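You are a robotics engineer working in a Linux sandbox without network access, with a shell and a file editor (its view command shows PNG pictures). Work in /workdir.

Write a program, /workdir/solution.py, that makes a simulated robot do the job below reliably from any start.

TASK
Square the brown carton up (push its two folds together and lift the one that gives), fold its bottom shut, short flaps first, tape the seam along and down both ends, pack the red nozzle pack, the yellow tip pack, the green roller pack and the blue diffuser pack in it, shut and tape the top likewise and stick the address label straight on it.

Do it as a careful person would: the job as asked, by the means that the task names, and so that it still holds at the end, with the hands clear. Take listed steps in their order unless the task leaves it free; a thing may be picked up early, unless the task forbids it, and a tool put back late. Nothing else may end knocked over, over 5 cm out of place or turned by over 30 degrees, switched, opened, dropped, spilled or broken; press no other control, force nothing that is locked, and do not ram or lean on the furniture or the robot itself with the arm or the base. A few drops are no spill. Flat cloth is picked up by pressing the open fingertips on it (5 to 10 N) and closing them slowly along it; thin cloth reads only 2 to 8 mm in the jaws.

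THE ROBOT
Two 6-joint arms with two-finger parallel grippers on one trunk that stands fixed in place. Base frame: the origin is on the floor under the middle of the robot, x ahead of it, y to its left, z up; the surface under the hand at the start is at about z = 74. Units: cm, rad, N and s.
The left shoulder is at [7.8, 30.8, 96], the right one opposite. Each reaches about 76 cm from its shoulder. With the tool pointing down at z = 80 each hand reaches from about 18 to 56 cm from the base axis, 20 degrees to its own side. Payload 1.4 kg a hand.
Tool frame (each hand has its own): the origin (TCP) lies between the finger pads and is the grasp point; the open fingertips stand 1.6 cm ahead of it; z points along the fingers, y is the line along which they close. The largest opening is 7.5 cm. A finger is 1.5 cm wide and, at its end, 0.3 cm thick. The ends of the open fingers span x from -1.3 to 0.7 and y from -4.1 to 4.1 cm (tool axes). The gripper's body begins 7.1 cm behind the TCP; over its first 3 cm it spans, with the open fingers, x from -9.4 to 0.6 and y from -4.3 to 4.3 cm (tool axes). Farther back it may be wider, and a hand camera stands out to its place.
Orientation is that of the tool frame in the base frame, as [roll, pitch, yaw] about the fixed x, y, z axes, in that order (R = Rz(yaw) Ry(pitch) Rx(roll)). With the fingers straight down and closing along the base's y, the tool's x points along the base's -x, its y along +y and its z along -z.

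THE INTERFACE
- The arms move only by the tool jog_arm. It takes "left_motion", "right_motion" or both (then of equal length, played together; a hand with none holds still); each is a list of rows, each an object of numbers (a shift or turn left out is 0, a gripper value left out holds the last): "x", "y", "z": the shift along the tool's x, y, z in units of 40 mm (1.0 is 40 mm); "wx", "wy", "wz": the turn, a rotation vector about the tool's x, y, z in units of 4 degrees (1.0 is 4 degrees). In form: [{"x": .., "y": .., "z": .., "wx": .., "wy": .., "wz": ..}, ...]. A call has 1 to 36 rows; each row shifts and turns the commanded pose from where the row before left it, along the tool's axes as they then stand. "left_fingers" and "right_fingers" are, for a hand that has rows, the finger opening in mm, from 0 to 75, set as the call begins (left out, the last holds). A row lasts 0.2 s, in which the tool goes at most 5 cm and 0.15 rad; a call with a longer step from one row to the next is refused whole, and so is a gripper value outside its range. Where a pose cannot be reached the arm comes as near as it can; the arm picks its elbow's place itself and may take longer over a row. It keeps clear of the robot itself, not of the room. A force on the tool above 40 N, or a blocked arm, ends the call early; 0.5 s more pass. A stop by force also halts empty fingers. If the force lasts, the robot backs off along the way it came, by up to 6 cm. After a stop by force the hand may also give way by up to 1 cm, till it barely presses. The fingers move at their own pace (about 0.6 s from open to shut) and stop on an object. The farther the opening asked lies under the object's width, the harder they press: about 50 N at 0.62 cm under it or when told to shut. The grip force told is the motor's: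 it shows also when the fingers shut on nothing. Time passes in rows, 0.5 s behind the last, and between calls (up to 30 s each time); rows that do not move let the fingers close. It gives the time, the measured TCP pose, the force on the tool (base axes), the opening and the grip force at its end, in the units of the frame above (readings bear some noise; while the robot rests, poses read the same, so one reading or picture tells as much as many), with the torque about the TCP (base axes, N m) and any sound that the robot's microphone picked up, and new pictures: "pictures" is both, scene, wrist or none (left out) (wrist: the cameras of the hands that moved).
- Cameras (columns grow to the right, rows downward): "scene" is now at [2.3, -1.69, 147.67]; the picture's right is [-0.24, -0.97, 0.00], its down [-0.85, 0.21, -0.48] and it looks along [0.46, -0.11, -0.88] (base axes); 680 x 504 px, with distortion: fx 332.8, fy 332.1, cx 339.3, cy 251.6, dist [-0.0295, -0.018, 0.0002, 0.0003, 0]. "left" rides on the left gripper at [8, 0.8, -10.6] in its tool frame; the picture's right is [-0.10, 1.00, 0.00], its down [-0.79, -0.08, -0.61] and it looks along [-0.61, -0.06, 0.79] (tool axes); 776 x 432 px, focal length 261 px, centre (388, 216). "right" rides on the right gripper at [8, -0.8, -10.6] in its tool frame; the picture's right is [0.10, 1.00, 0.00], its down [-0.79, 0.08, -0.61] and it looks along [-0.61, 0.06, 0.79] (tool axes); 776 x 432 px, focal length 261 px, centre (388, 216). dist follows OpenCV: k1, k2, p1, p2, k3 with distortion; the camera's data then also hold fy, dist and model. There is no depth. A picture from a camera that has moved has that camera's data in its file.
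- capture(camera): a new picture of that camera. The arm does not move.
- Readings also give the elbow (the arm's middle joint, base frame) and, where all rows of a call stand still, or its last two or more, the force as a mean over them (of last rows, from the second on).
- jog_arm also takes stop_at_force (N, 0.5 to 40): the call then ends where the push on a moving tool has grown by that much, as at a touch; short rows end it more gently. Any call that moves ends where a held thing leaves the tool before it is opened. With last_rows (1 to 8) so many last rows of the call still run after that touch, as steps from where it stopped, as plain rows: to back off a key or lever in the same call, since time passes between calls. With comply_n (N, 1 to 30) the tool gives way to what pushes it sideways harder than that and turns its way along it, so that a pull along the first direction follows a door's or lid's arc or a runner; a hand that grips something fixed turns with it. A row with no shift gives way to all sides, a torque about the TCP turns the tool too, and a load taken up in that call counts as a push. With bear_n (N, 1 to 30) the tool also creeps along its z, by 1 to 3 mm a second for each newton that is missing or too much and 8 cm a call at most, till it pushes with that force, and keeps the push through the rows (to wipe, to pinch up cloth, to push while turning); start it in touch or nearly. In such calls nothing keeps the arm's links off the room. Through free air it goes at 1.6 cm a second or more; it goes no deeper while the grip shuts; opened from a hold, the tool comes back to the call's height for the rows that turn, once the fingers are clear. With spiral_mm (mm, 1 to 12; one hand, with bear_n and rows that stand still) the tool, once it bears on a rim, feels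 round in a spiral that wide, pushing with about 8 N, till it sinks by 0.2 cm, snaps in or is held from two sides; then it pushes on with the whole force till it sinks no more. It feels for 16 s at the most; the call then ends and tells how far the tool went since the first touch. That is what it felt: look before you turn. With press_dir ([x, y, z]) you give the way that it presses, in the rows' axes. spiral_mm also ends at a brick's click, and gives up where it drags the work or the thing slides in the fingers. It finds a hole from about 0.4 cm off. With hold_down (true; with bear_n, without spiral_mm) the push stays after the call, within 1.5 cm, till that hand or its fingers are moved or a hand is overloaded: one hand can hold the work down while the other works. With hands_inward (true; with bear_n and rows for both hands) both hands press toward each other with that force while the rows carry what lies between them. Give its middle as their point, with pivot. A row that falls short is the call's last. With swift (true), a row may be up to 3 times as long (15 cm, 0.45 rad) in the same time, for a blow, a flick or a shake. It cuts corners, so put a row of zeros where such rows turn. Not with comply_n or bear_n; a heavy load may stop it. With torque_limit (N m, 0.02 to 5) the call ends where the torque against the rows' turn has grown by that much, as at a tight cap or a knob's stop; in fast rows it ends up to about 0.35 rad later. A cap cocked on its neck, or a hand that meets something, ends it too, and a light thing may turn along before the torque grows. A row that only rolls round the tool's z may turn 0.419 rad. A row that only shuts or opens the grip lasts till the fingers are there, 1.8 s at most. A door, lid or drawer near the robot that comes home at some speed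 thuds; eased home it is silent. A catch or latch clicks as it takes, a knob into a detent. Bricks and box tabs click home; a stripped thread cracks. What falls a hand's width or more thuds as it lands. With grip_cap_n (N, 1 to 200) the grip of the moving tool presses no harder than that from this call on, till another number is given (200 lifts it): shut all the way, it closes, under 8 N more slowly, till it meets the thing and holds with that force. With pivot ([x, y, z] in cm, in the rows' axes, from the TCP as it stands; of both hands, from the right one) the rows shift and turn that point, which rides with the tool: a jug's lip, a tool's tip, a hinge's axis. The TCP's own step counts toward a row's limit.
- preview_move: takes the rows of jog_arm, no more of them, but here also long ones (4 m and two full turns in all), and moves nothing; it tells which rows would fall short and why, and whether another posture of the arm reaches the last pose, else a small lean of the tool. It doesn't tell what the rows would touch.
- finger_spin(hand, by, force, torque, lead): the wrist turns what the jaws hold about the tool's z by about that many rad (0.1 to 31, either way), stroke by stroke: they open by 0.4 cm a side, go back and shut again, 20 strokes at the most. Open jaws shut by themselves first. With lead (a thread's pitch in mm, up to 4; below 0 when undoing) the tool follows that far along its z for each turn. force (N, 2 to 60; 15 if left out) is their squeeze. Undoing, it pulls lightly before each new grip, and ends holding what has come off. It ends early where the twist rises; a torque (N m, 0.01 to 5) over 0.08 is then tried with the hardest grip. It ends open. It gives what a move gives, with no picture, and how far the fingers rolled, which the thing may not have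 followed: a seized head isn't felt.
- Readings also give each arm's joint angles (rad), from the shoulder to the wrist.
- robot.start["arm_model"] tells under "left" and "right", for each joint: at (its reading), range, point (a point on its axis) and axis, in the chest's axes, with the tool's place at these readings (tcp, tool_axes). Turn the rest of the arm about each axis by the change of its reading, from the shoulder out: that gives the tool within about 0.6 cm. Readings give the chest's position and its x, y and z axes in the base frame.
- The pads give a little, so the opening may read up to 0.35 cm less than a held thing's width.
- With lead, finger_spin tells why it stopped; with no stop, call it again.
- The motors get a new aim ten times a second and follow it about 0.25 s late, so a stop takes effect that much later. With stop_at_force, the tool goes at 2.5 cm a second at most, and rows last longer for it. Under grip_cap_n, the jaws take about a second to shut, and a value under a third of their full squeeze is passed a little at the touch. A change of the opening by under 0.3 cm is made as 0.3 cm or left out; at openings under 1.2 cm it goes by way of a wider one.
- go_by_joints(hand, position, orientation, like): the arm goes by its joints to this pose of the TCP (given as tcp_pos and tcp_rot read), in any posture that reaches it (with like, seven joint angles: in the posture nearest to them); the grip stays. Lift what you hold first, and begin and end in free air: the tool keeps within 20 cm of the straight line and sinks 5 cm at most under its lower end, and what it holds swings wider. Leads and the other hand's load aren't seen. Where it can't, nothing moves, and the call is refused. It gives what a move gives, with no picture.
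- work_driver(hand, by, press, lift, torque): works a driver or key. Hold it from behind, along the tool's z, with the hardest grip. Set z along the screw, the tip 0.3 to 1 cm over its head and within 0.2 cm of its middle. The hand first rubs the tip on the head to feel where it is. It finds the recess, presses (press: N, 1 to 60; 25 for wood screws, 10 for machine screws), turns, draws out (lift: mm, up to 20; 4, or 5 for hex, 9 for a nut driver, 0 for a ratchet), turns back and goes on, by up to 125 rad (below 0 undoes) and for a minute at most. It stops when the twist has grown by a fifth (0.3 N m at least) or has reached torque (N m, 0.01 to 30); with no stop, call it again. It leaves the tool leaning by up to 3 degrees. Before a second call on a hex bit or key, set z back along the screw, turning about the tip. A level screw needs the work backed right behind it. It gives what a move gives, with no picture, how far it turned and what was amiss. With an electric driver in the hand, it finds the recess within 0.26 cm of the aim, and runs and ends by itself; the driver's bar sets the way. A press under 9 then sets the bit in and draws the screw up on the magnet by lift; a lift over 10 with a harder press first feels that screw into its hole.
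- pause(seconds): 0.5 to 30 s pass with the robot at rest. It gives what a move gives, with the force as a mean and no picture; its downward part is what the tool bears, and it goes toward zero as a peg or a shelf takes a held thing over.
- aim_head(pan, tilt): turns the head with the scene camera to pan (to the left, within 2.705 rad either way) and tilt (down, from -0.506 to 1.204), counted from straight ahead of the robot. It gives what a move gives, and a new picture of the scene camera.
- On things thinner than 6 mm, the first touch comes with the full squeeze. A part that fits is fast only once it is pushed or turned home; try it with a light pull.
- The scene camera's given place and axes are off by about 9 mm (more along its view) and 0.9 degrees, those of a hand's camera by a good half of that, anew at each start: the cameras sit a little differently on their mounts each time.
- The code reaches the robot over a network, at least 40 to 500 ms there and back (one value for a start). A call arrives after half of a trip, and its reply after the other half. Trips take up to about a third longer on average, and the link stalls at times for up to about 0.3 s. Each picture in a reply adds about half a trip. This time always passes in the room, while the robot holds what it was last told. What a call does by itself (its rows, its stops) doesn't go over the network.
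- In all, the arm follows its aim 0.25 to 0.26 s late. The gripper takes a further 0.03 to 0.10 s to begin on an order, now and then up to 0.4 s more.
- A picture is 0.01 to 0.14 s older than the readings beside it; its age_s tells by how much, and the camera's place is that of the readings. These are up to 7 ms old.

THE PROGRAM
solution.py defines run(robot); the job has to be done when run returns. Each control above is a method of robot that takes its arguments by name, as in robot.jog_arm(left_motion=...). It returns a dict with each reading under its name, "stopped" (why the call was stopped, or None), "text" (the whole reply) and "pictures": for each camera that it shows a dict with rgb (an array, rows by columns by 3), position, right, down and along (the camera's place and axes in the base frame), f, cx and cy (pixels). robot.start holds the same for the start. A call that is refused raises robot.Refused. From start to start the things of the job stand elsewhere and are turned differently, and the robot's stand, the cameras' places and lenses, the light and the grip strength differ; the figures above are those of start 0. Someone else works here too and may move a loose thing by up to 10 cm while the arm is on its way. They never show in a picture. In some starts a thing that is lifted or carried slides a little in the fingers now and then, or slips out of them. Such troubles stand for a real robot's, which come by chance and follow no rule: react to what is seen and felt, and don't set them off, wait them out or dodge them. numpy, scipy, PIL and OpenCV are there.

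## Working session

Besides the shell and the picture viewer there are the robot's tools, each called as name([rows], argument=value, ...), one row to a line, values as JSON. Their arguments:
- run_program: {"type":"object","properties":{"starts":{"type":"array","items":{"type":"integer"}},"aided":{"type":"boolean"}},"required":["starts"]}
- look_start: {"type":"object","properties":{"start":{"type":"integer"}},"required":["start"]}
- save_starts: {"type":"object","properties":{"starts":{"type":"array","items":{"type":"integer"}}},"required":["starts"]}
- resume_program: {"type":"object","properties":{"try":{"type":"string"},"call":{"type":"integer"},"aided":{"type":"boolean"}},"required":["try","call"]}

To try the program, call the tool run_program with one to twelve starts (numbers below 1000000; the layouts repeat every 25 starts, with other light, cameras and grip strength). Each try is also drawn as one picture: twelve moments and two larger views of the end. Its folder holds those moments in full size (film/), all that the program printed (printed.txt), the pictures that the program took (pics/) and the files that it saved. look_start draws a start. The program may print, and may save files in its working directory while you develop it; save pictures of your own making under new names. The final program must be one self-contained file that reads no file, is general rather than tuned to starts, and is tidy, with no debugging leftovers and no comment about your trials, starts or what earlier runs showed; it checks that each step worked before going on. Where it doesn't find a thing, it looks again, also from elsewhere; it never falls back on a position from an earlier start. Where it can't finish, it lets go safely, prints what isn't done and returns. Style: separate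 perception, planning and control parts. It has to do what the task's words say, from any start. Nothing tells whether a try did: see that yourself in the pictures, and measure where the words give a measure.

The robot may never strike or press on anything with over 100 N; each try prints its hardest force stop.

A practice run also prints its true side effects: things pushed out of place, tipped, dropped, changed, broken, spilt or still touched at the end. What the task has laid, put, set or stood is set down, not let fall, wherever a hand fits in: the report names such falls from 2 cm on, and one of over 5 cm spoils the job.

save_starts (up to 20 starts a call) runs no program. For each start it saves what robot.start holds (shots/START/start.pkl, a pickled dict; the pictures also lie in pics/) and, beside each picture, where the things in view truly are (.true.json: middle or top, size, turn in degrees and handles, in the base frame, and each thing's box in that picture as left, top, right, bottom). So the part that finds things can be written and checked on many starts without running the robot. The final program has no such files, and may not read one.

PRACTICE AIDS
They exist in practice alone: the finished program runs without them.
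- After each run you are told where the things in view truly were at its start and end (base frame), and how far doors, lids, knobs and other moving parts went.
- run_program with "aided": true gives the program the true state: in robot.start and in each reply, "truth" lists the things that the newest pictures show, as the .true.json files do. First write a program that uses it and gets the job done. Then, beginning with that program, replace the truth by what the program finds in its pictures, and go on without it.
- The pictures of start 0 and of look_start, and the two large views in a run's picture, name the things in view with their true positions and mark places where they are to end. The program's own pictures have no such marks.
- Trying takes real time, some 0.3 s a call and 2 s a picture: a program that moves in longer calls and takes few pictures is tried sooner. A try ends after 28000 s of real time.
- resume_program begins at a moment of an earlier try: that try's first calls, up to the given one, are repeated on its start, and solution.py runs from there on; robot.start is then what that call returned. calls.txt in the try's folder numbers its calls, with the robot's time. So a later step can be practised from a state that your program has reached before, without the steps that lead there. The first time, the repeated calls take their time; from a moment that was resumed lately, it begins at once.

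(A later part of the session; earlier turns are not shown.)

run_program(starts=[0,2,5,7], aided=true)

```text
start 0: the program ran to its end; ended at 785 s after 350 calls; force stops 0; side effects: pk carton left is still touched; picture: runs/091_start0/film.png
truly, at the start (base frame, cm): brown carton middle [43.6, -23.1, 74.2], turned -72.0 degrees; red nozzle pack middle [43.4, -3.7, 75.5], turned 99.0 degrees; brown carton inside top [39.4, -24.6, 81.8], turned -72.0 degrees; yellow tip pack middle [39.0, 8.3, 75.4], turned -92.0 degrees; green roller pack middle [61.9, 4.9, 75.6], turned 133.0 degrees; blue diffuser pack middle [54.4, 15.4, 75.5], turned 33.0 degrees; address label middle [73.7, -6.7, 81.5], turned -87.0 degrees; brown carton left bottom flap middle [34.4, -22.5, 74.8], turned to 0.0 degrees (shut 90.0, open 0.0); brown carton front bottom flap middle [35.2, -25.9, 74.2], turned to 0.0 degrees (shut 90.0, open 0.0); brown carton left wall middle [42.5, -19.8, 74.8], turned to 2.0 degrees (shut 90.0, open 0.0); brown carton back bottom flap middle [39.9, -40.2, 75.1], turned to 0.0 degrees (shut 90.0, open 0.0); brown carton left top flap middle [50.6, -17.1, 74.8], turned to 0.0 degrees (shut 90.0, open 0.0); brown carton front top flap middle [52.0, -20.4, 74.2], turned to 0.0 degrees (shut 90.0, open 0.0); brown carton back wall middle [48.3, -37.4, 75.1], turned to 178.0 degrees (shut 90.0, open 0.0); brown carton back top flap middle [56.7, -34.6, 75.1], turned to 0.0 degrees (shut 90.0, open 0.0)
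truly, at the end (base frame, cm): brown carton middle [27.7, -1.0, 85.7], turned 1.0 degrees; red nozzle pack middle [50.9, 27.2, 75.5], turned 91.0 degrees; brown carton inside top [26.4, 6.7, 90.0], turned 1.0 degrees; yellow tip pack middle [40.9, 27.2, 75.4], turned -89.0 degrees; green roller pack middle [61.4, 20.2, 75.6], turned -134.0 degrees; blue diffuser pack middle [64.1, 30.1, 75.5], turned 1.0 degrees; address label middle [73.7, -6.7, 81.5], turned -87.0 degrees; red tape gun middle [46.4, -57.0, 76.9], turned 39.0 degrees; brown carton back wall middle [27.7, 14.4, 85.7], turned to 91.3 degrees (shut 90.0, open 0.0); brown carton back bottom flap middle [26.5, 10.6, 90.7], turned to 89.4 degrees (shut 90.0, open 0.0); brown carton back top flap middle [29.9, 14.3, 77.1], turned to 1.2 degrees (shut 90.0, open 0.0); brown carton left bottom flap middle [19.4, 6.5, 88.4], turned to 89.7 degrees (shut 90.0, open 0.0)
truly, parts that move: brown carton left bottom flap turns from 90 (shut) to 0 (open) degrees: 0 at the start, 0 to 149.8 on the way, 89.7 at the end; brown carton front bottom flap turns from 90 (shut) to 0 (open) degrees: 0 at the start, -2.1 to 90.4 on the way, 90 at the end; brown carton left wall turns from 90 (shut) to 0 (open) degrees: 2 at the start, 2 to 134.3 on the way, 88.7 at the end; brown carton back bottom flap turns from 90 (shut) to 0 (open) degrees: 0 at the start, -23.1 to 90.3 on the way, 89.4 at the end; brown carton left top flap turns from 90 (shut) to 0 (open) degrees: 0 at the start, 0 to 0 on the way, -0 at the end; brown carton front top flap turns from 90 (shut) to 0 (open) degrees: 0 at the start, -3.5 to 11 on the way, 0.5 at the end; brown carton back wall turns from 90 (shut) to 0 (open) degrees: 178 at the start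, 45.7 to 178 on the way, 91.3 at the end; brown carton back top flap turns from 90 (shut) to 0 (open) degrees: 0 at the start, -3.1 to 3.8 on the way, 1.2 at the end
FAILED taping its bottom: the box cannot be shifted | 785 s, 350 calls, 72 pics | ['a move was stopped: stopped in row 2 (right hand): the arm was blocked; the commanded pose is now the measured one @ send < <genexpr>', 'the tape does not cover the seam and the ends @ tape < attempt', 'the tape does not cover the seam and the ends @ tape < attempt', 'the box cannot be shifted @ shift_box < tape', 'the box cannot be shifted @ shift_box < tape']

start 2: the program ran to its end; ended at 321 s after 142 calls; force stops 0; side effects: none; picture: runs/091_start2/film.png
truly, at the start (base frame, cm): brown carton middle [45.6, -16.2, 74.2], turned -69.0 degrees; red nozzle pack middle [37.4, 7.6, 75.5], turned -107.0 degrees; brown carton inside top [41.5, -17.8, 81.8], turned -69.0 degrees; yellow tip pack middle [46.6, 3.6, 75.4], turned 39.0 degrees; green roller pack middle [45.5, 16.4, 75.6], turned -167.0 degrees; blue diffuser pack middle [56.9, 10.3, 75.5], turned -8.0 degrees; address label middle [67.9, 3.1, 81.5], turned -77.0 degrees; brown carton left bottom flap middle [36.4, -16.0, 74.8], turned to 0.0 degrees (shut 90.0, open 0.0); brown carton front bottom flap middle [37.4, -19.4, 74.2], turned to 0.0 degrees (shut 90.0, open 0.0); brown carton left wall middle [44.3, -12.9, 74.8], turned to 2.0 degrees (shut 90.0, open 0.0); brown carton back bottom flap middle [42.8, -33.4, 75.1], turned to 0.0 degrees (shut 90.0, open 0.0); brown carton back wall middle [51.1, -30.1, 75.1], turned to 178.0 degrees (shut 90.0, open 0.0); brown carton left top flap middle [52.3, -9.8, 74.8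], turned to 0.0 degrees (shut 90.0, open 0.0); brown carton front top flap middle [53.9, -13.0, 74.2], turned to 0.0 degrees (shut 90.0, open 0.0); brown carton back top flap middle [59.4, -26.9, 75.1], turned to 0.0 degrees (shut 90.0, open 0.0)
truly, at the end (base frame, cm): brown carton middle [50.9, -11.3, 74.2], turned -86.0 degrees; red nozzle pack middle [41.2, 37.4, 75.5], turned -86.0 degrees; yellow tip pack middle [47.5, 28.2, 75.4], turned -45.0 degrees; green roller pack middle [50.8, 38.3, 75.6], turned 93.0 degrees; blue diffuser pack middle [35.4, 28.0, 75.5], turned -42.0 degrees; address label middle [67.9, 3.1, 81.5], turned -77.0 degrees; brown carton right bottom flap middle [43.2, -23.8, 81.8], turned to -0.0 degrees (shut 90.0, open 0.0); brown carton back bottom flap middle [42.1, -13.4, 89.5], turned to -1.1 degrees (shut 90.0, open 0.0)
truly, parts that move: brown carton left bottom flap turns from 90 (shut) to 0 (open) degrees: 0 at the start, -0.9 to 0 on the way, -0.9 at the end; brown carton front bottom flap turns from 90 (shut) to 0 (open) degrees: 0 at the start, 0 to 0.5 on the way, 0.5 at the end; brown carton left wall turns from 90 (shut) to 0 (open) degrees: 2 at the start, 2 to 133.6 on the way, 83.9 at the end; brown carton back bottom flap turns from 90 (shut) to 0 (open) degrees: 0 at the start, -1.4 to 0.7 on the way, -1.1 at the end; brown carton back wall turns from 90 (shut) to 0 (open) degrees: 178 at the start, 46.4 to 178 on the way, 96.1 at the end; brown carton left top flap turns from 90 (shut) to 0 (open) degrees: 0 at the start, 0 to 0.5 on the way, 0.2 at the end; brown carton front top flap turns from 90 (shut) to 0 (open) degrees: 0 at the start, 0 to 3.4 on the way, 1.2 at the end; brown carton back top flap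 turns from 90 (shut) to 0 (open) degrees: 0 at the start, 0 to 0 on the way, 0 at the end
FAILED standing it bottom up: the box has not rolled | 321 s, 142 calls, 42 pics | ['the box has not rolled @ roll_box < stand_bottom_up', 'the box has not rolled @ roll_box < stand_bottom_up', 'the box has not rolled @ roll_box < stand_bottom_up', 'the box has not rolled @ roll_box < stand_bottom_up']

start 5: the program ran to its end; ended at 980 s after 495 calls; force stops 0; side effects: none; picture: runs/091_start5/film.png
truly, at the start (base frame, cm): brown carton middle [43.0, -13.4, 74.2], turned -96.0 degrees; red nozzle pack middle [39.0, 21.1, 75.5], turned -96.0 degrees; brown carton inside top [38.5, -13.0, 81.8], turned -96.0 degrees; yellow tip pack middle [34.0, 10.4, 75.4], turned -117.0 degrees; green roller pack middle [51.1, 8.7, 75.6], turned 92.0 degrees; blue diffuser pack middle [47.7, 25.8, 75.5], turned -115.0 degrees; address label middle [67.2, 13.6, 81.5], turned -99.0 degrees; brown carton left bottom flap middle [34.9, -9.1, 74.8], turned to 0.0 degrees (shut 90.0, open 0.0); brown carton front bottom flap middle [34.1, -12.5, 74.2], turned to 0.0 degrees (shut 90.0, open 0.0); brown carton left wall middle [43.3, -9.9, 74.8], turned to 2.0 degrees (shut 90.0, open 0.0); brown carton back bottom flap middle [32.7, -27.5, 75.1], turned to 0.0 degrees (shut 90.0, open 0.0); brown carton back wall middle [41.5, -28.3, 75.1], turned to 178.0 degrees (shut 90.0, open 0.0); brown carton left top flap middle [51.8, -10.7, 74.8], turned to 0.0 degrees (shut 90.0, open 0.0); brown carton front top flap middle [51.8, -14.3, 74.2], turned to 0.0 degrees (shut 90.0, open 0.0); brown carton back top flap middle [50.4, -29.2, 75.1], turned to 0.0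 degrees (shut 90.0, open 0.0); red tape gun middle [56.8, -42.5, 76.9], turned 15.0 degrees
truly, at the end (base frame, cm): brown carton middle [40.1, -12.0, 86.6], turned -31.0 degrees; red nozzle pack middle [39.0, 21.1, 75.5], turned -96.0 degrees; brown carton inside top [44.1, -5.5, 91.1], turned -31.0 degrees; yellow tip pack middle [40.7, 38.2, 75.4], turned 96.0 degrees; green roller pack middle [55.6, 28.4, 75.6], turned 7.0 degrees; blue diffuser pack middle [50.8, 37.6, 75.5], turned 95.0 degrees; address label middle [67.2, 13.6, 81.5], turned -99.0 degrees; red tape gun middle [42.8, -36.8, 76.9], turned 70.0 degrees
truly, parts that move: brown carton left bottom flap turns from 90 (shut) to 0 (open) degrees: 0 at the start, 0 to 145.6 on the way, 90 at the end; brown carton front bottom flap turns from 90 (shut) to 0 (open) degrees: 0 at the start, -8.5 to 90.3 on the way, 90.3 at the end; brown carton left wall turns from 90 (shut) to 0 (open) degrees: 2 at the start, 2 to 134.1 on the way, 87.4 at the end; brown carton back bottom flap turns from 90 (shut) to 0 (open) degrees: 0 at the start, -18.3 to 90.3 on the way, 90.3 at the end; brown carton back wall turns from 90 (shut) to 0 (open) degrees: 178 at the start, 45.9 to 178 on the way, 92.6 at the end; brown carton left top flap turns from 90 (shut) to 0 (open) degrees: 0 at the start, 0 to 0 on the way, -0 at the end; brown carton front top flap turns from 90 (shut) to 0 (open) degrees: 0 at the start, -1.1 to 2.7 on the way, 0.5 at the end; brown carton back top flap turns from 90 (shut) to 0 (open) degrees: 0 at the start, -1.8 to 1.7 on the way, 0.6 at the end
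FAILED taping its bottom: the tape does not stick to the far end | 980 s, 495 calls, 92 pics | ['a move was stopped: stopped in row 2 (right hand): the arm was blocked; the commanded pose is now the measured one @ send < <genexpr>', 'the tape does not cover the seam and the ends @ tape < attempt', 'the tape does not cover the seam and the ends @ tape < attempt', 'the tape does not cover the seam and the ends @ tape < attempt', 'the tape does not stick to the far end @ tape_first_end < tape']

start 7: the program ran to its end; ended at 944 s after 411 calls; force stops 0; side effects: none; picture: runs/091_start7/film.png
truly, at the start (base frame, cm): brown carton middle [47.1, -26.2, 74.2], turned -11.0 degrees; red nozzle pack middle [39.2, -2.4, 75.5], turned -101.0 degrees; brown carton inside top [46.3, -30.6, 81.8], turned -11.0 degrees; yellow tip pack middle [36.7, 19.0, 75.4], turned 133.0 degrees; green roller pack middle [51.5, 20.7, 75.6], turned 102.0 degrees; blue diffuser pack middle [46.3, 9.3, 75.5], turned 16.0 degrees; address label middle [61.9, 1.8, 81.5], turned -108.0 degrees; brown carton left wall middle [43.6, -25.6, 74.8], turned to 2.0 degrees (shut 90.0, open 0.0); brown carton left top flap middle [45.2, -17.2, 74.8], turned to 0.0 degrees (shut 90.0, open 0.0); brown carton left bottom flap middle [42.1, -33.9, 74.8], turned to 0.0 degrees (shut 90.0, open 0.0); brown carton front top flap middle [48.7, -17.5, 74.2], turned to 0.0 degrees (shut 90.0, open 0.0); brown carton front bottom flap middle [45.5, -35.0, 74.2], turned to 0.0 degrees (shut 90.0, open 0.0); brown carton back wall middle [61.8, -29.0, 75.1], turned to 178.0 degrees (shut 90.0, open 0.0); brown carton back top flap middle [63.5, -20.2, 75.1], turned to 0.0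 degrees (shut 90.0, open 0.0); brown carton back bottom flap middle [60.2, -37.7, 75.1], turned to 0.0 degrees (shut 90.0, open 0.0); brown carton right top flap middle [66.8, -21.3, 74.4], turned to -0.0 degrees (shut 90.0, open 0.0)
truly, at the end (base frame, cm): brown carton middle [40.4, -16.8, 86.6], turned -23.0 degrees; red nozzle pack middle [60.9, 17.6, 75.5], turned 0.0 degrees; brown carton inside top [43.3, -9.7, 91.1], turned -23.0 degrees; yellow tip pack middle [41.1, 27.5, 75.4], turned 91.0 degrees; green roller pack middle [51.5, 20.7, 75.6], turned 102.0 degrees; blue diffuser pack middle [58.0, 28.2, 75.5], turned -45.0 degrees; address label middle [61.9, 1.8, 81.5], turned -108.0 degrees; red tape gun middle [39.7, -70.8, 76.9], turned 25.0 degrees; brown carton front bottom flap middle [41.9, -13.2, 91.7], turned to 90.3 degrees (shut 90.0, open 0.0)
truly, parts that move: brown carton left wall turns from 90 (shut) to 0 (open) degrees: 2 at the start, 2 to 134.5 on the way, 87.5 at the end; brown carton left top flap turns from 90 (shut) to 0 (open) degrees: 0 at the start, 0 to 0 on the way, 0 at the end; brown carton left bottom flap turns from 90 (shut) to 0 (open) degrees: 0 at the start, 0 to 146.5 on the way, 90 at the end; brown carton front top flap turns from 90 (shut) to 0 (open) degrees: 0 at the start, -0.5 to 5 on the way, 0.6 at the end; brown carton front bottom flap turns from 90 (shut) to 0 (open) degrees: 0 at the start, -2 to 90.3 on the way, 90.3 at the end; brown carton back wall turns from 90 (shut) to 0 (open) degrees: 178 at the start, 45.5 to 178 on the way, 92.5 at the end; brown carton back top flap turns from 90 (shut) to 0 (open) degrees: 0 at the start, -1.9 to 1.5 on the way, -1.1 at the end; brown carton back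 bottom flap turns from 90 (shut) to 0 (open) degrees: 0 at the start, -18.3 to 90.3 on the way, 90.3 at the end
FAILED taping its bottom: the box cannot be shifted | 943 s, 411 calls, 87 pics | ['the red pack has moved @ see_pack_below < take_pack', 'a move was stopped: stopped in row 2 (right hand): the arm was blocked; the commanded pose is now the measured one @ send < <genexpr>', 'the tape does not cover the seam and the ends @ tape < attempt', 'a hand fell short on its way @ travel < put_gun', 'a hand fell short on its way @ travel < put_gun', 'the box cannot be shifted @ shift_box < tape']
```

```bash
cd /workdir; cat v/dry.txt | grep -v " OK " | cut -c1-250; grep -c " OK " v/dry.txt; for s in 2 ; do echo "== $s"; awk '/STEP 2/,0' runs/091_start$s/trace.txt | sed 's/<roll_box<stand_bottom_up//' | grep "carry_tube\|find_carton" | cut -c1-170 | head -24; done;  echo == 0; awk '/STEP 2/,/STEP 4/' runs/091_start0/trace.txt | sed 's/<roll_box<stand_bottom_up//; s/<fold_short_flaps//; s/move<//' | cut -c1-190
```

```text
25
== 2
    find_carton  [42.8 -9.6  0.9 92.8] misfit 0.02 seen 0.96
#71 181 move<travel<approach<carry_tube L[27.8 3.6 95.8] F[0 0 1] g0.0 R[27.7 -47.4 96.8] F[1 -1 0] g0.0
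#72 184 move<travel<approach<carry_tube L[26.8 -6.5 89.4] F[0 2 2] g0.0 R[20.1 -49.7 98.3] F[-1 0 1] g0.0
#73 185 move<settle<approach<carry_tube L[26.9 -6.3 89.2] F[0 0 -1] g7.5 R[20. -50. 98.] F[0 1 0] g0.0
#74 186 move<settle<approach<carry_tube L[27.1 -6.3 89.6] F[0 0 -1] g7.5
    find_carton  [43.5 -8.7  0.2 87.8] misfit 0.01 seen 0.88
#76 188 move<carry_tube L[32.6 -6. 89.9] F[-2 0 0] g7.5 | C=[47.9 -9.1 74.7],-95,t3 | th=87
#77 189 move<carry_tube L[32.9 -6. 91.2] F[0 0 -1] g2.5 | C=[48. -9.1 74.2],-95,t0
#78 190 move<carry_tube L[33.5 -6. 92.2] F[0 0 -1] g0.0
#79 198 move<carry_tube L[50.8 0.3 97.2] F[2 -1 1] g0.0
#80 199 move<carry_tube L[51.7 0.2 96.6] F[-8 2 -2] g0.0
#81 201 move<grip<carry_tube<roll_box L[51.8 0.3 96.7] F[-2 1 0] g7.5
#82 203 move<carry_tube L[51.3 2.5 103.9] F[3 -1 0] g7.5
    find_carton  [43.5 -9.8 -4.8  4.6  4.  -0.2 16.2] misfit 0.02 seen 0.96
    find_carton  [48.2 -9.3 -4.9 87.6] misfit 0.02 seen 0.96
    find_carton  [48.2 -9.1 -4.8 86.9] misfit 0.02 seen 0.96
#91 220 move<travel<approach<carry_tube L[32.7 -4.2 89.5] F[0 -2 -4] g0.0
#92 222 move<settle<approach<carry_tube L[32.7 -4.3 89.2] F[0 0 -1] g7.5
#93 222 move<settle<approach<carry_tube L[32.8 -4.3 89.4] F[1 0 -4] g7.5
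    find_carton  [48.7 -8.8 -5.2 85.4] misfit 0.01 seen 0.88
#95 224 move<carry_tube L[37.8 -5.4 90.5] F[-3 1 0] g7.5 | C=[49.2 -10.6 76.4],-90,t11
#96 225 move<carry_tube L[37.9 -5. 90.5] F[-1 -1 -1] g2.5 | C=[49.4 -10.3 75.2],-92,t6
#97 226 move<carry_tube L[38.2 -5. 91. ] F[-1 0 -1] g0.0 | C=[49.6 -10.2 74.8],-92,t4
#98 234 move<carry_tube L[49. 0.3 97.8] F[-3 0 -1] g0.0 | C=[49.4 -9.8 74.2],-94,t0
== 0
=== STEP 2 standing it bottom up at call 67
--- attempt stand_bottom_up at call 67
#68 174 picture<scene<find<see_carton PIC
    find_carton  [43.1 -9.7  1.4 92.5] misfit 0.02 seen 0.97
#69 184 travel<approach<carry_tube L[32.7 4.5 93.5] F[1 -1 1] g0.0 R[27.6 -47.8 96.3] F[0 1 -1] g0.0
#70 188 travel<approach<carry_tube L[27.1 -6.5 89.5] F[1 1 -2] g0.0 R[20.2 -50.1 98.1] F[1 0 1] g0.0
#71 189 settle<approach<carry_tube L[27.2 -6.5 89.4] F[0 1 0] g7.5
#72 189 picture<scene<find<see_carton PIC
    find_carton  [43.2 -9.3  0.5 90.7] misfit 0.01 seen 0.87
#73 191 carry_tube L[32.7 -6.5 89.9] F[-2 1 0] g7.5
#74 192 carry_tube L[32.8 -6.3 90.5] F[0 0 -3] g2.5
#75 194 carry_tube L[33.8 -7.2 93.8] F[-1 -1 2] g0.3 | bB=-23 | th=87 | fT=5
#76 203 carry_tube L[51.8 -0.1 100.2] F[-4 2 3] g0.3 | bB=1 | fT=11
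#77 204 carry_tube L[52.4 0.1 98.1] F[0 -1 4] g0.3 | fT=3
#78 206 grip<carry_tube<roll_box L[51.5 0.5 96.5] F[-2 1 -1] g7.5 | bB=-4
#79 208 carry_tube L[51.1 2.6 103.8] F[3 -1 0] g7.5
#80 208 picture<scene<find<see_carton PIC | C=[36.8 -2.3 86.6],-90,t90
    find_carton  [44.9 -2.2 -2.1  2.1 -2.8 -1.6 -4.2] misfit 0.01 seen 0.95
#81 208 picture<scene PIC
    top_face  open
=== STEP 3 folding its bottom shut at call 81
--- attempt fold_short_flaps at call 81
#82 215 travel<approach<pinch_short_flaps L[45.1 13.7 97.5] F[0 0 -1] g0.0 R[44.3 -18.2 97.6] F[2 0 0] g0.0
#83 217 settle<approach<pinch_short_flaps L[45.5 13.6 97.5] F[-1 -1 0] g0.0
#84 217 picture<scene<find<see_carton PIC
    find_carton  [44.8 -2.2 -1.6  2.3 -2.9 -0.5 -0.7] misfit 0.02 seen 0.97
#85 221 pinch_short_flaps<fold L[45.3 4.8 92.3] F[-3 4 3] g0.0 R[44.8 -9.4 92.7] F[0 -2 6] g0.0 | rB=101 | lB=103
#86 223 pinch_short_flaps<fold L[44.8 4.3 90. ] F[0 -1 4] g0.0 R[44.5 -8.6 90.1] F[2 3 4] g0.0 | lB=125 | rB=126
#87 224 pinch_short_flaps<fold L[44.7 5.6 88.2] F[0 -3 2] g0.0 R[44.3 -10. 88.1] F[1 2 2] g0.0 | lB=148 | rB=150
#88 225 settle<pinch_short_flaps L[45.1 5.6 87.8] F[3 -4 1] g0.0 R[44.5 -10. 88. ] F[2 3 0] g0.0
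#89 226 settle<pinch_short_flaps L[45.1 5.6 87.8] F[1 -3 1] g0.0 R[44.7 -9.9 88. ] F[1 2 1] g0.0
#90 227 settle<pinch_short_flaps L[45.1 5.5 88.1] F[-3 0 1] g0.0
#91 243 pause<pinch_short_flaps<fold
#92 247 pinch_short_flaps<fold L[45.2 11.9 98.1] F[-3 0 -1] g0.0 R[44.4 -16.4 98. ] F[-1 1 -2] g0.0 | rB=91 | lB=89
#93 247 picture<scene<find<see_carton PIC
    find_carton  [44.9 -2.1 -0.4 90.9 90.1 -3.5 -0.8] misfit 0.02 seen 0.96
--- attempt fold_braced at call 93
#94 254 travel<approach<fold_braced L[32.5 -1.7 90.8] F[0 0 1] g0.0 R[55.3 -2.8 98.6] F[-1 -1 0] g0.0
#95 256 settle<approach<fold_braced L[32.7 -1.8 90.5] F[-1 0 0] g0.0 R[55.4 -2.6 98.5] F[0 0 1] g0.0
#96 256 picture<scene<find<see_carton PIC
    find_carton  [45.1 -2.1 -2.9 91.8 91.9 -3.5 -0.3] misfit 0.01 seen 0.71
#97 258 fold_braced<fold L[35. -1.7 90.9] F[-4 2 0] g0.0 R[52.8 -2.7 98.5] F[6 0 1] g0.0 | C=[36.2 -2. 86.6],-92,t90 | bB=8 | fT=-0
#98 260 fold_braced<fold L[35.1 -1.7 90.9] F[-6 0 0] g0.0 R[50.3 -2.8 97.7] F[3 -2 0] g0.0 | bB=26
#99 263 fold_braced<fold L[35. -1.7 90.9] F[-4 0 1] g0.0 R[48.7 -2.8 96.7] F[6 -1 6] g0.0 | bB=40
#100 264 fold_braced<fold L[35. -1.7 90.8] F[0 -5 0] g0.0 R[48.6 -2.7 96.3] F[4 0 8] g0.0 | bB=43
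#101 265 fold_braced<fold L[35. -1.7 90.8] F[-2 0 0] g0.0 R[48.7 -2.7 95.9] F[6 0 9] g0.0
#102 267 fold_braced<fold L[34.9 -1.7 90.8] F[-3 1 0] g0.0 R[48.7 -2.7 95.7] F[4 0 9] g0.0
#103 268 fold_braced<fold L[34.6 -1.8 90.6] F[0 0 1] g0.0 R[50.5 -2.3 97.2] F[1 0 2] g0.0 STOPPED stopped in row 2 (right hand): the arm was blocked; the commanded pose is now the measured o
TROUBLE a move was stopped: stopped in row 2 (right hand): the arm was blocked; the commanded pose is now the measured one @ send < <genexpr>
#104 270 free_hands<fold L[34.6 -1.8 90.7] F[0 0 0] g0.0 R[50.3 -2.4 97. ] F[1 0 2] g0.0
#105 278 travel<park<free_hands L[19.7 50. 98. ] F[2 2 1] g0.0 R[19. -50.4 100.5] F[0 1 -1] g0.0 | C=[35.1 -1.7 86.6],-95,t90
#106 278 picture<scene<find<see_things PIC
    find_gun  [ 64.  -64.4  34.6] misfit 0.04 seen 0.96
    find_label  [73.6 -6.6  3.3] misfit 0.04 seen 0.98
#107 278 picture<scene<find<see_things PIC
    find_pack red (50.7,27.3,90)(8.0, 5.4, 3.0) misfit 0.05 seen 0.87
    find_pack yellow (40.8,27.4,91)(6.2, 4.2, 2.8) misfit 0.01 seen 0.95
    find_pack green (61.2,20.3,47)(4.6, 4.6, 3.2) misfit 0.03 seen 0.86
    find_pack blue (63.9,30.2,3)(7.2, 3.6, 3.0) misfit 0.05 seen 0.83
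#108 278 picture<scene<find<see_carton PIC
    find_carton  [43.  -2.5 -5.9 98.2 92.5 25.2 -0.3] misfit 0.02 seen 0.96
#109 286 travel<approach<fold_braced L[31.1 -1. 90.9] F[0 0 1] g0.0 R[51.5 -4.4 96.4] F[-1 0 0] g0.0 | bB=23
#110 288 settle<approach<fold_braced R[53.1 -3.9 97.7] F[-1 -1 -1] g0.0
#111 289 settle<approach<fold_braced R[53.4 -3.9 98. ] F[2 0 0] g0.0
#112 290 settle<approach<fold_braced R[53.3 -4. 98.3] F[2 2 1] g0.0
#113 290 picture<scene<find<see_carton PIC
    find_carton  [43.1 -2.5 -7.3 88.5 74.5 25.6  0.7] misfit 0.01 seen 0.69
#114 293 fold_braced<fold L[33.8 -1.3 91. ] F[-3 0 1] g0.0 R[48.8 -4. 96.2] F[4 1 1] g0.0 | bB=32
#115 296 fold_braced<fold L[33.8 -1.3 91. ] F[-6 2 1] g0.0 R[46.9 -3.9 97.2] F[8 0 4] g0.0 | bB=41
#116 298 fold_braced<fold L[34.6 -1.1 91.3] F[-2 1 0] g0.0 R[39.4 -4.4 92. ] F[1 0 1] g0.0 | C=[35.9 -1.9 86.6],-102,t89
#117 300 fold_braced<fold L[34. -1.3 90.8] F[-2 2 0] g0.0 R[39.6 -5.3 88.9] F[-1 0 1] g0.0 | C=[36.2 -2.6 86.6],-116,t90 | rB=98
#118 302 fold_braced<fold L[34.1 -1.3 90.8] F[0 1 1] g0.0 R[38.4 -6.4 87.2] F[1 0 0] g0.0 | C=[35.2 -3.7 86.6],-114,t90 | rB=108
#119 308 pause<fold_braced<fold
#120 312 fold_braced<fold L[32.1 -1.1 90.6] F[1 -1 0] g0.0 R[48.9 -4. 96.5] F[-7 -2 -2] g0.0 | C=[38.8 -2.7 86.6],-118,t90 | bB=37 | lB=82 | rB=91
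#121 312 picture<scene<find<see_carton PIC
    find_carton  [ 45.6  -6.6 -29.2  97.5 104.6  82.6  -4.6] misfit 0.02 seen 0.74
--- attempt fold_braced at call 121
#122 320 travel<approach<squeeze_along L[52.7 7.4 87.2] F[-6 1 0] g0.0 R[35.8 -21. 87.3] F[-1 0 -1] g0.0
#123 321 settle<approach<squeeze_along L[52.9 7.2 87.2] F[5 -1 0] g0.0 R[37.4 -20.1 86.9] F[-2 0 0] g0.0
#124 322 settle<approach<squeeze_along R[38.3 -20.1 87.1] F[1 0 0] g0.0
#125 322 picture<scene<find<see_carton PIC
    find_carton  [ 45.6  -6.5 -29.1  97.2  97.1  38.   -3.1] misfit 0.01 seen 0.94
#126 325 squeeze_along<shift_box<fold_braced L[50.2 3.5 87.6] F[5 1 0] g0.0 R[38.1 -17.7 87.6] F[0 -2 0] g0.0 | C=[38.1 -3.7 86.6],-117,t90
#127 328 squeeze_along<shift_box<fold_braced L[43.4 8.9 87.6] F[4 4 -1] g0.0 R[41.8 -15.3 87.3] F[-7 -5 1] g0.0 | C=[35.8 -2.7 86.6],-92,t90
#128 330 squeeze_along<shift_box<fold_braced L[43.1 12.4 87.1] F[2 -1 0] g0.0 R[42.3 -19.1 86.7] F[-5 0 0] g0.0
#129 330 picture<scene<find<see_carton PIC
    find_carton  [43.8 -3.  -2.1 90.2 90.1 66.5 -3. ] misfit 0.02 seen 0.96
#130 339 travel<approach<fold_braced L[28.8 -2. 106.5] F[0 2 1] g0.0 R[54.4 -7.8 106.2] F[-2 -2 -2] g0.0
#131 342 travel<approach<fold_braced L[32.2 -2.1 98.5] F[-4 2 -2] g0.0 R[53. -4.7 90.3] F[-3 -1 4] g0.0 | bB=46
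#132 343 settle<approach<fold_braced R[54. -4.3 89.7] F[-3 -2 -2] g0.0
#133 345 settle<approach<fold_braced R[54.2 -4.2 90. ] F[-2 0 0] g0.0 | bB=42
#134 346 settle<approach<fold_braced R[54.5 -4. 90.6] F[0 0 0] g0.0
#135 346 picture<scene<find<see_carton PIC
    find_carton  [43.4 -2.8 -3.5 91.6 91.4 53.5  0.2] misfit 0.01 seen 0.55
#136 349 fold_braced<fold L[34.2 -2.1 98.4] F[-4 -1 2] g0.0 R[51.1 -4.6 90.2] F[11 2 2] g0.0 | C=[33.9 -2.2 86.6],-97,t90 | fB=9 | bB=46
#137 351 fold_braced<fold L[35.5 -2.1 97.9] F[-8 1 2] g0.0 R[50.2 -4.7 90.3] F[11 -1 1] g0.0 | C=[33.6 -1.9 86.6],-100,t90 | fB=26 | lB=86
#138 353 fold_braced<fold L[37. -2.3 96.6] F[-7 0 6] g0.0 R[50.1 -4.7 90.2] F[7 -1 2] g0.0 | fB=48
#139 354 fold_braced<fold L[37.9 -2.5 94.8] F[-3 -1 7] g0.0 R[50.1 -4.8 90.2] F[2 -2 1] g0.0 | fB=74 | lB=89
#140 356 fold_braced<fold L[38.1 -2.6 93.4] F[-3 0 10] g0.0 R[50.3 -4.9 90.2] F[0 -1 2] g0.0 | fB=90
#141 358 fold_braced<fold L[38. -2.6 93.3] F[-4 2 12] g0.0 R[50.3 -4.9 90.2] F[0 -2 2] g0.0
#142 365 pause<fold_braced<fold
#143 368 fold_braced<fold L[33. -2.2 98.1] F[4 -3 0] g0.0 R[51.6 -4.7 89.5] F[-2 -1 0] g0.0 | C=[34.3 -1.4 86.6],-102,t90 | fB=53 | bB=42
#144 368 picture<scene<find<see_carton PIC
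    find_carton  [ 41.8  -2.9 -13.2  91.9  93.7  54.3  57.1] misfit 0.00 seen 0.61
=== STEP 4 taping its bottom at call 144
```

```bash
cd /workdir; wc -l src/*; ls runs | tail -12; grep -n "def \|^class " src/e_job.py
```

```text
   308 src/a_geometry.py
   456 src/b_perception.py
   127 src/c_planning.py
   532 src/c_poses.py
   168 src/d_control.py
   727 src/e_job.py
  2318 total
089_start3
089_start5
089_start7
089_start8
090_start0
090_start2
090_start3
090_start7
091_start0
091_start2
091_start5
091_start7
3:class Roller:
6:    def __init__(self, arms, box):
10:    def gun(self):
15:    def place(self):
18:    def correct(self, offset):
22:    def go(self, along, height, lean, force=(0.0, 0.0), learn=(0.6, 0.0, 0.0)):
28:class Job:
31:    def __init__(self, robot):
40:    def park(self, *sides):
43:    def look_round(self):
55:    def see_things(self):
64:    def see_carton(self, form=None, near=None):
73:    def approach(self, goals, fingers=None):
82:    def free_hands(self, tries=3):
104:    def attempt(self, step, *arguments, tries=4):
118:    def drag(self, frames, presses, force):
123:        def hands(frame, before, offsets):
135:    def see_pack_below(self, side, name):
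142:    def take_pack(self, side, name, pick):
164:    def put_pack(self, place):
173:    def clear_away(self, needed):
178:        def in_the_way(name):
183:        def moves(names):
208:    def pull_pack(self, name, frames, presses):
224:    def square_up(self):
236:    def make_room(self, bother):
250:    def see_tube(self):
256:    def open_out(self):
261:        def hands(gap, left_height, right_height):
265:        def tips():
284:    def bend_again(self):
292:    def bend_over(self, carton, braced, giving, start):
294:        def hands(angle, radius=SHORT_WALL, effort=1.0):
308:    def carry_tube(self, way):
321:    def squeeze_along(self, frames, holds, easing=()):
325:        def hands(frame, gap, effort=0.0):
336:    def shift_box(self, goal, distance=2.0, angle=6.0):
351:    def roll_box(self, plan, roll, form, face, behind=0.0):
370:    def roll_squeezed(self, grip, ahead, *outcome):
374:        def plan():
381:    def stand_bottom_up(self):
386:    def lay_over(self):
389:    def stand_upright(self):
394:    def pinch_short_flaps(self, top):
413:    def fold_short_flaps(self, top):
421:    def fold_braced(self, flap, top):
426:        def beyond(hand):
451:    def fold(self, top):
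458:    def see_gun(self):
462:    def reach_for_gun(self, over, opening):
471:    def tow_gun(self, frames, tow):
488:    def take_gun(self):
503:    def put_gun(self):
513:    def lift_left_hand(self):
516:    def see_shut_box(self, top):
524:    def tape(self, top):
549:    def hold_flaps(self, top):
559:    def tape_first_end(self, roller, top):
583:    def tape_seam(self, roller, top):
587:        def roll(*steps):
609:    def tape_second_end(self, roller, top):
628:    def return_gun(self):
641:    def pack(self, name):
655:    def lower_pack(self, way):
666:    def stick_label(self):
699:    def steps(self):
716:def run(robot):
```

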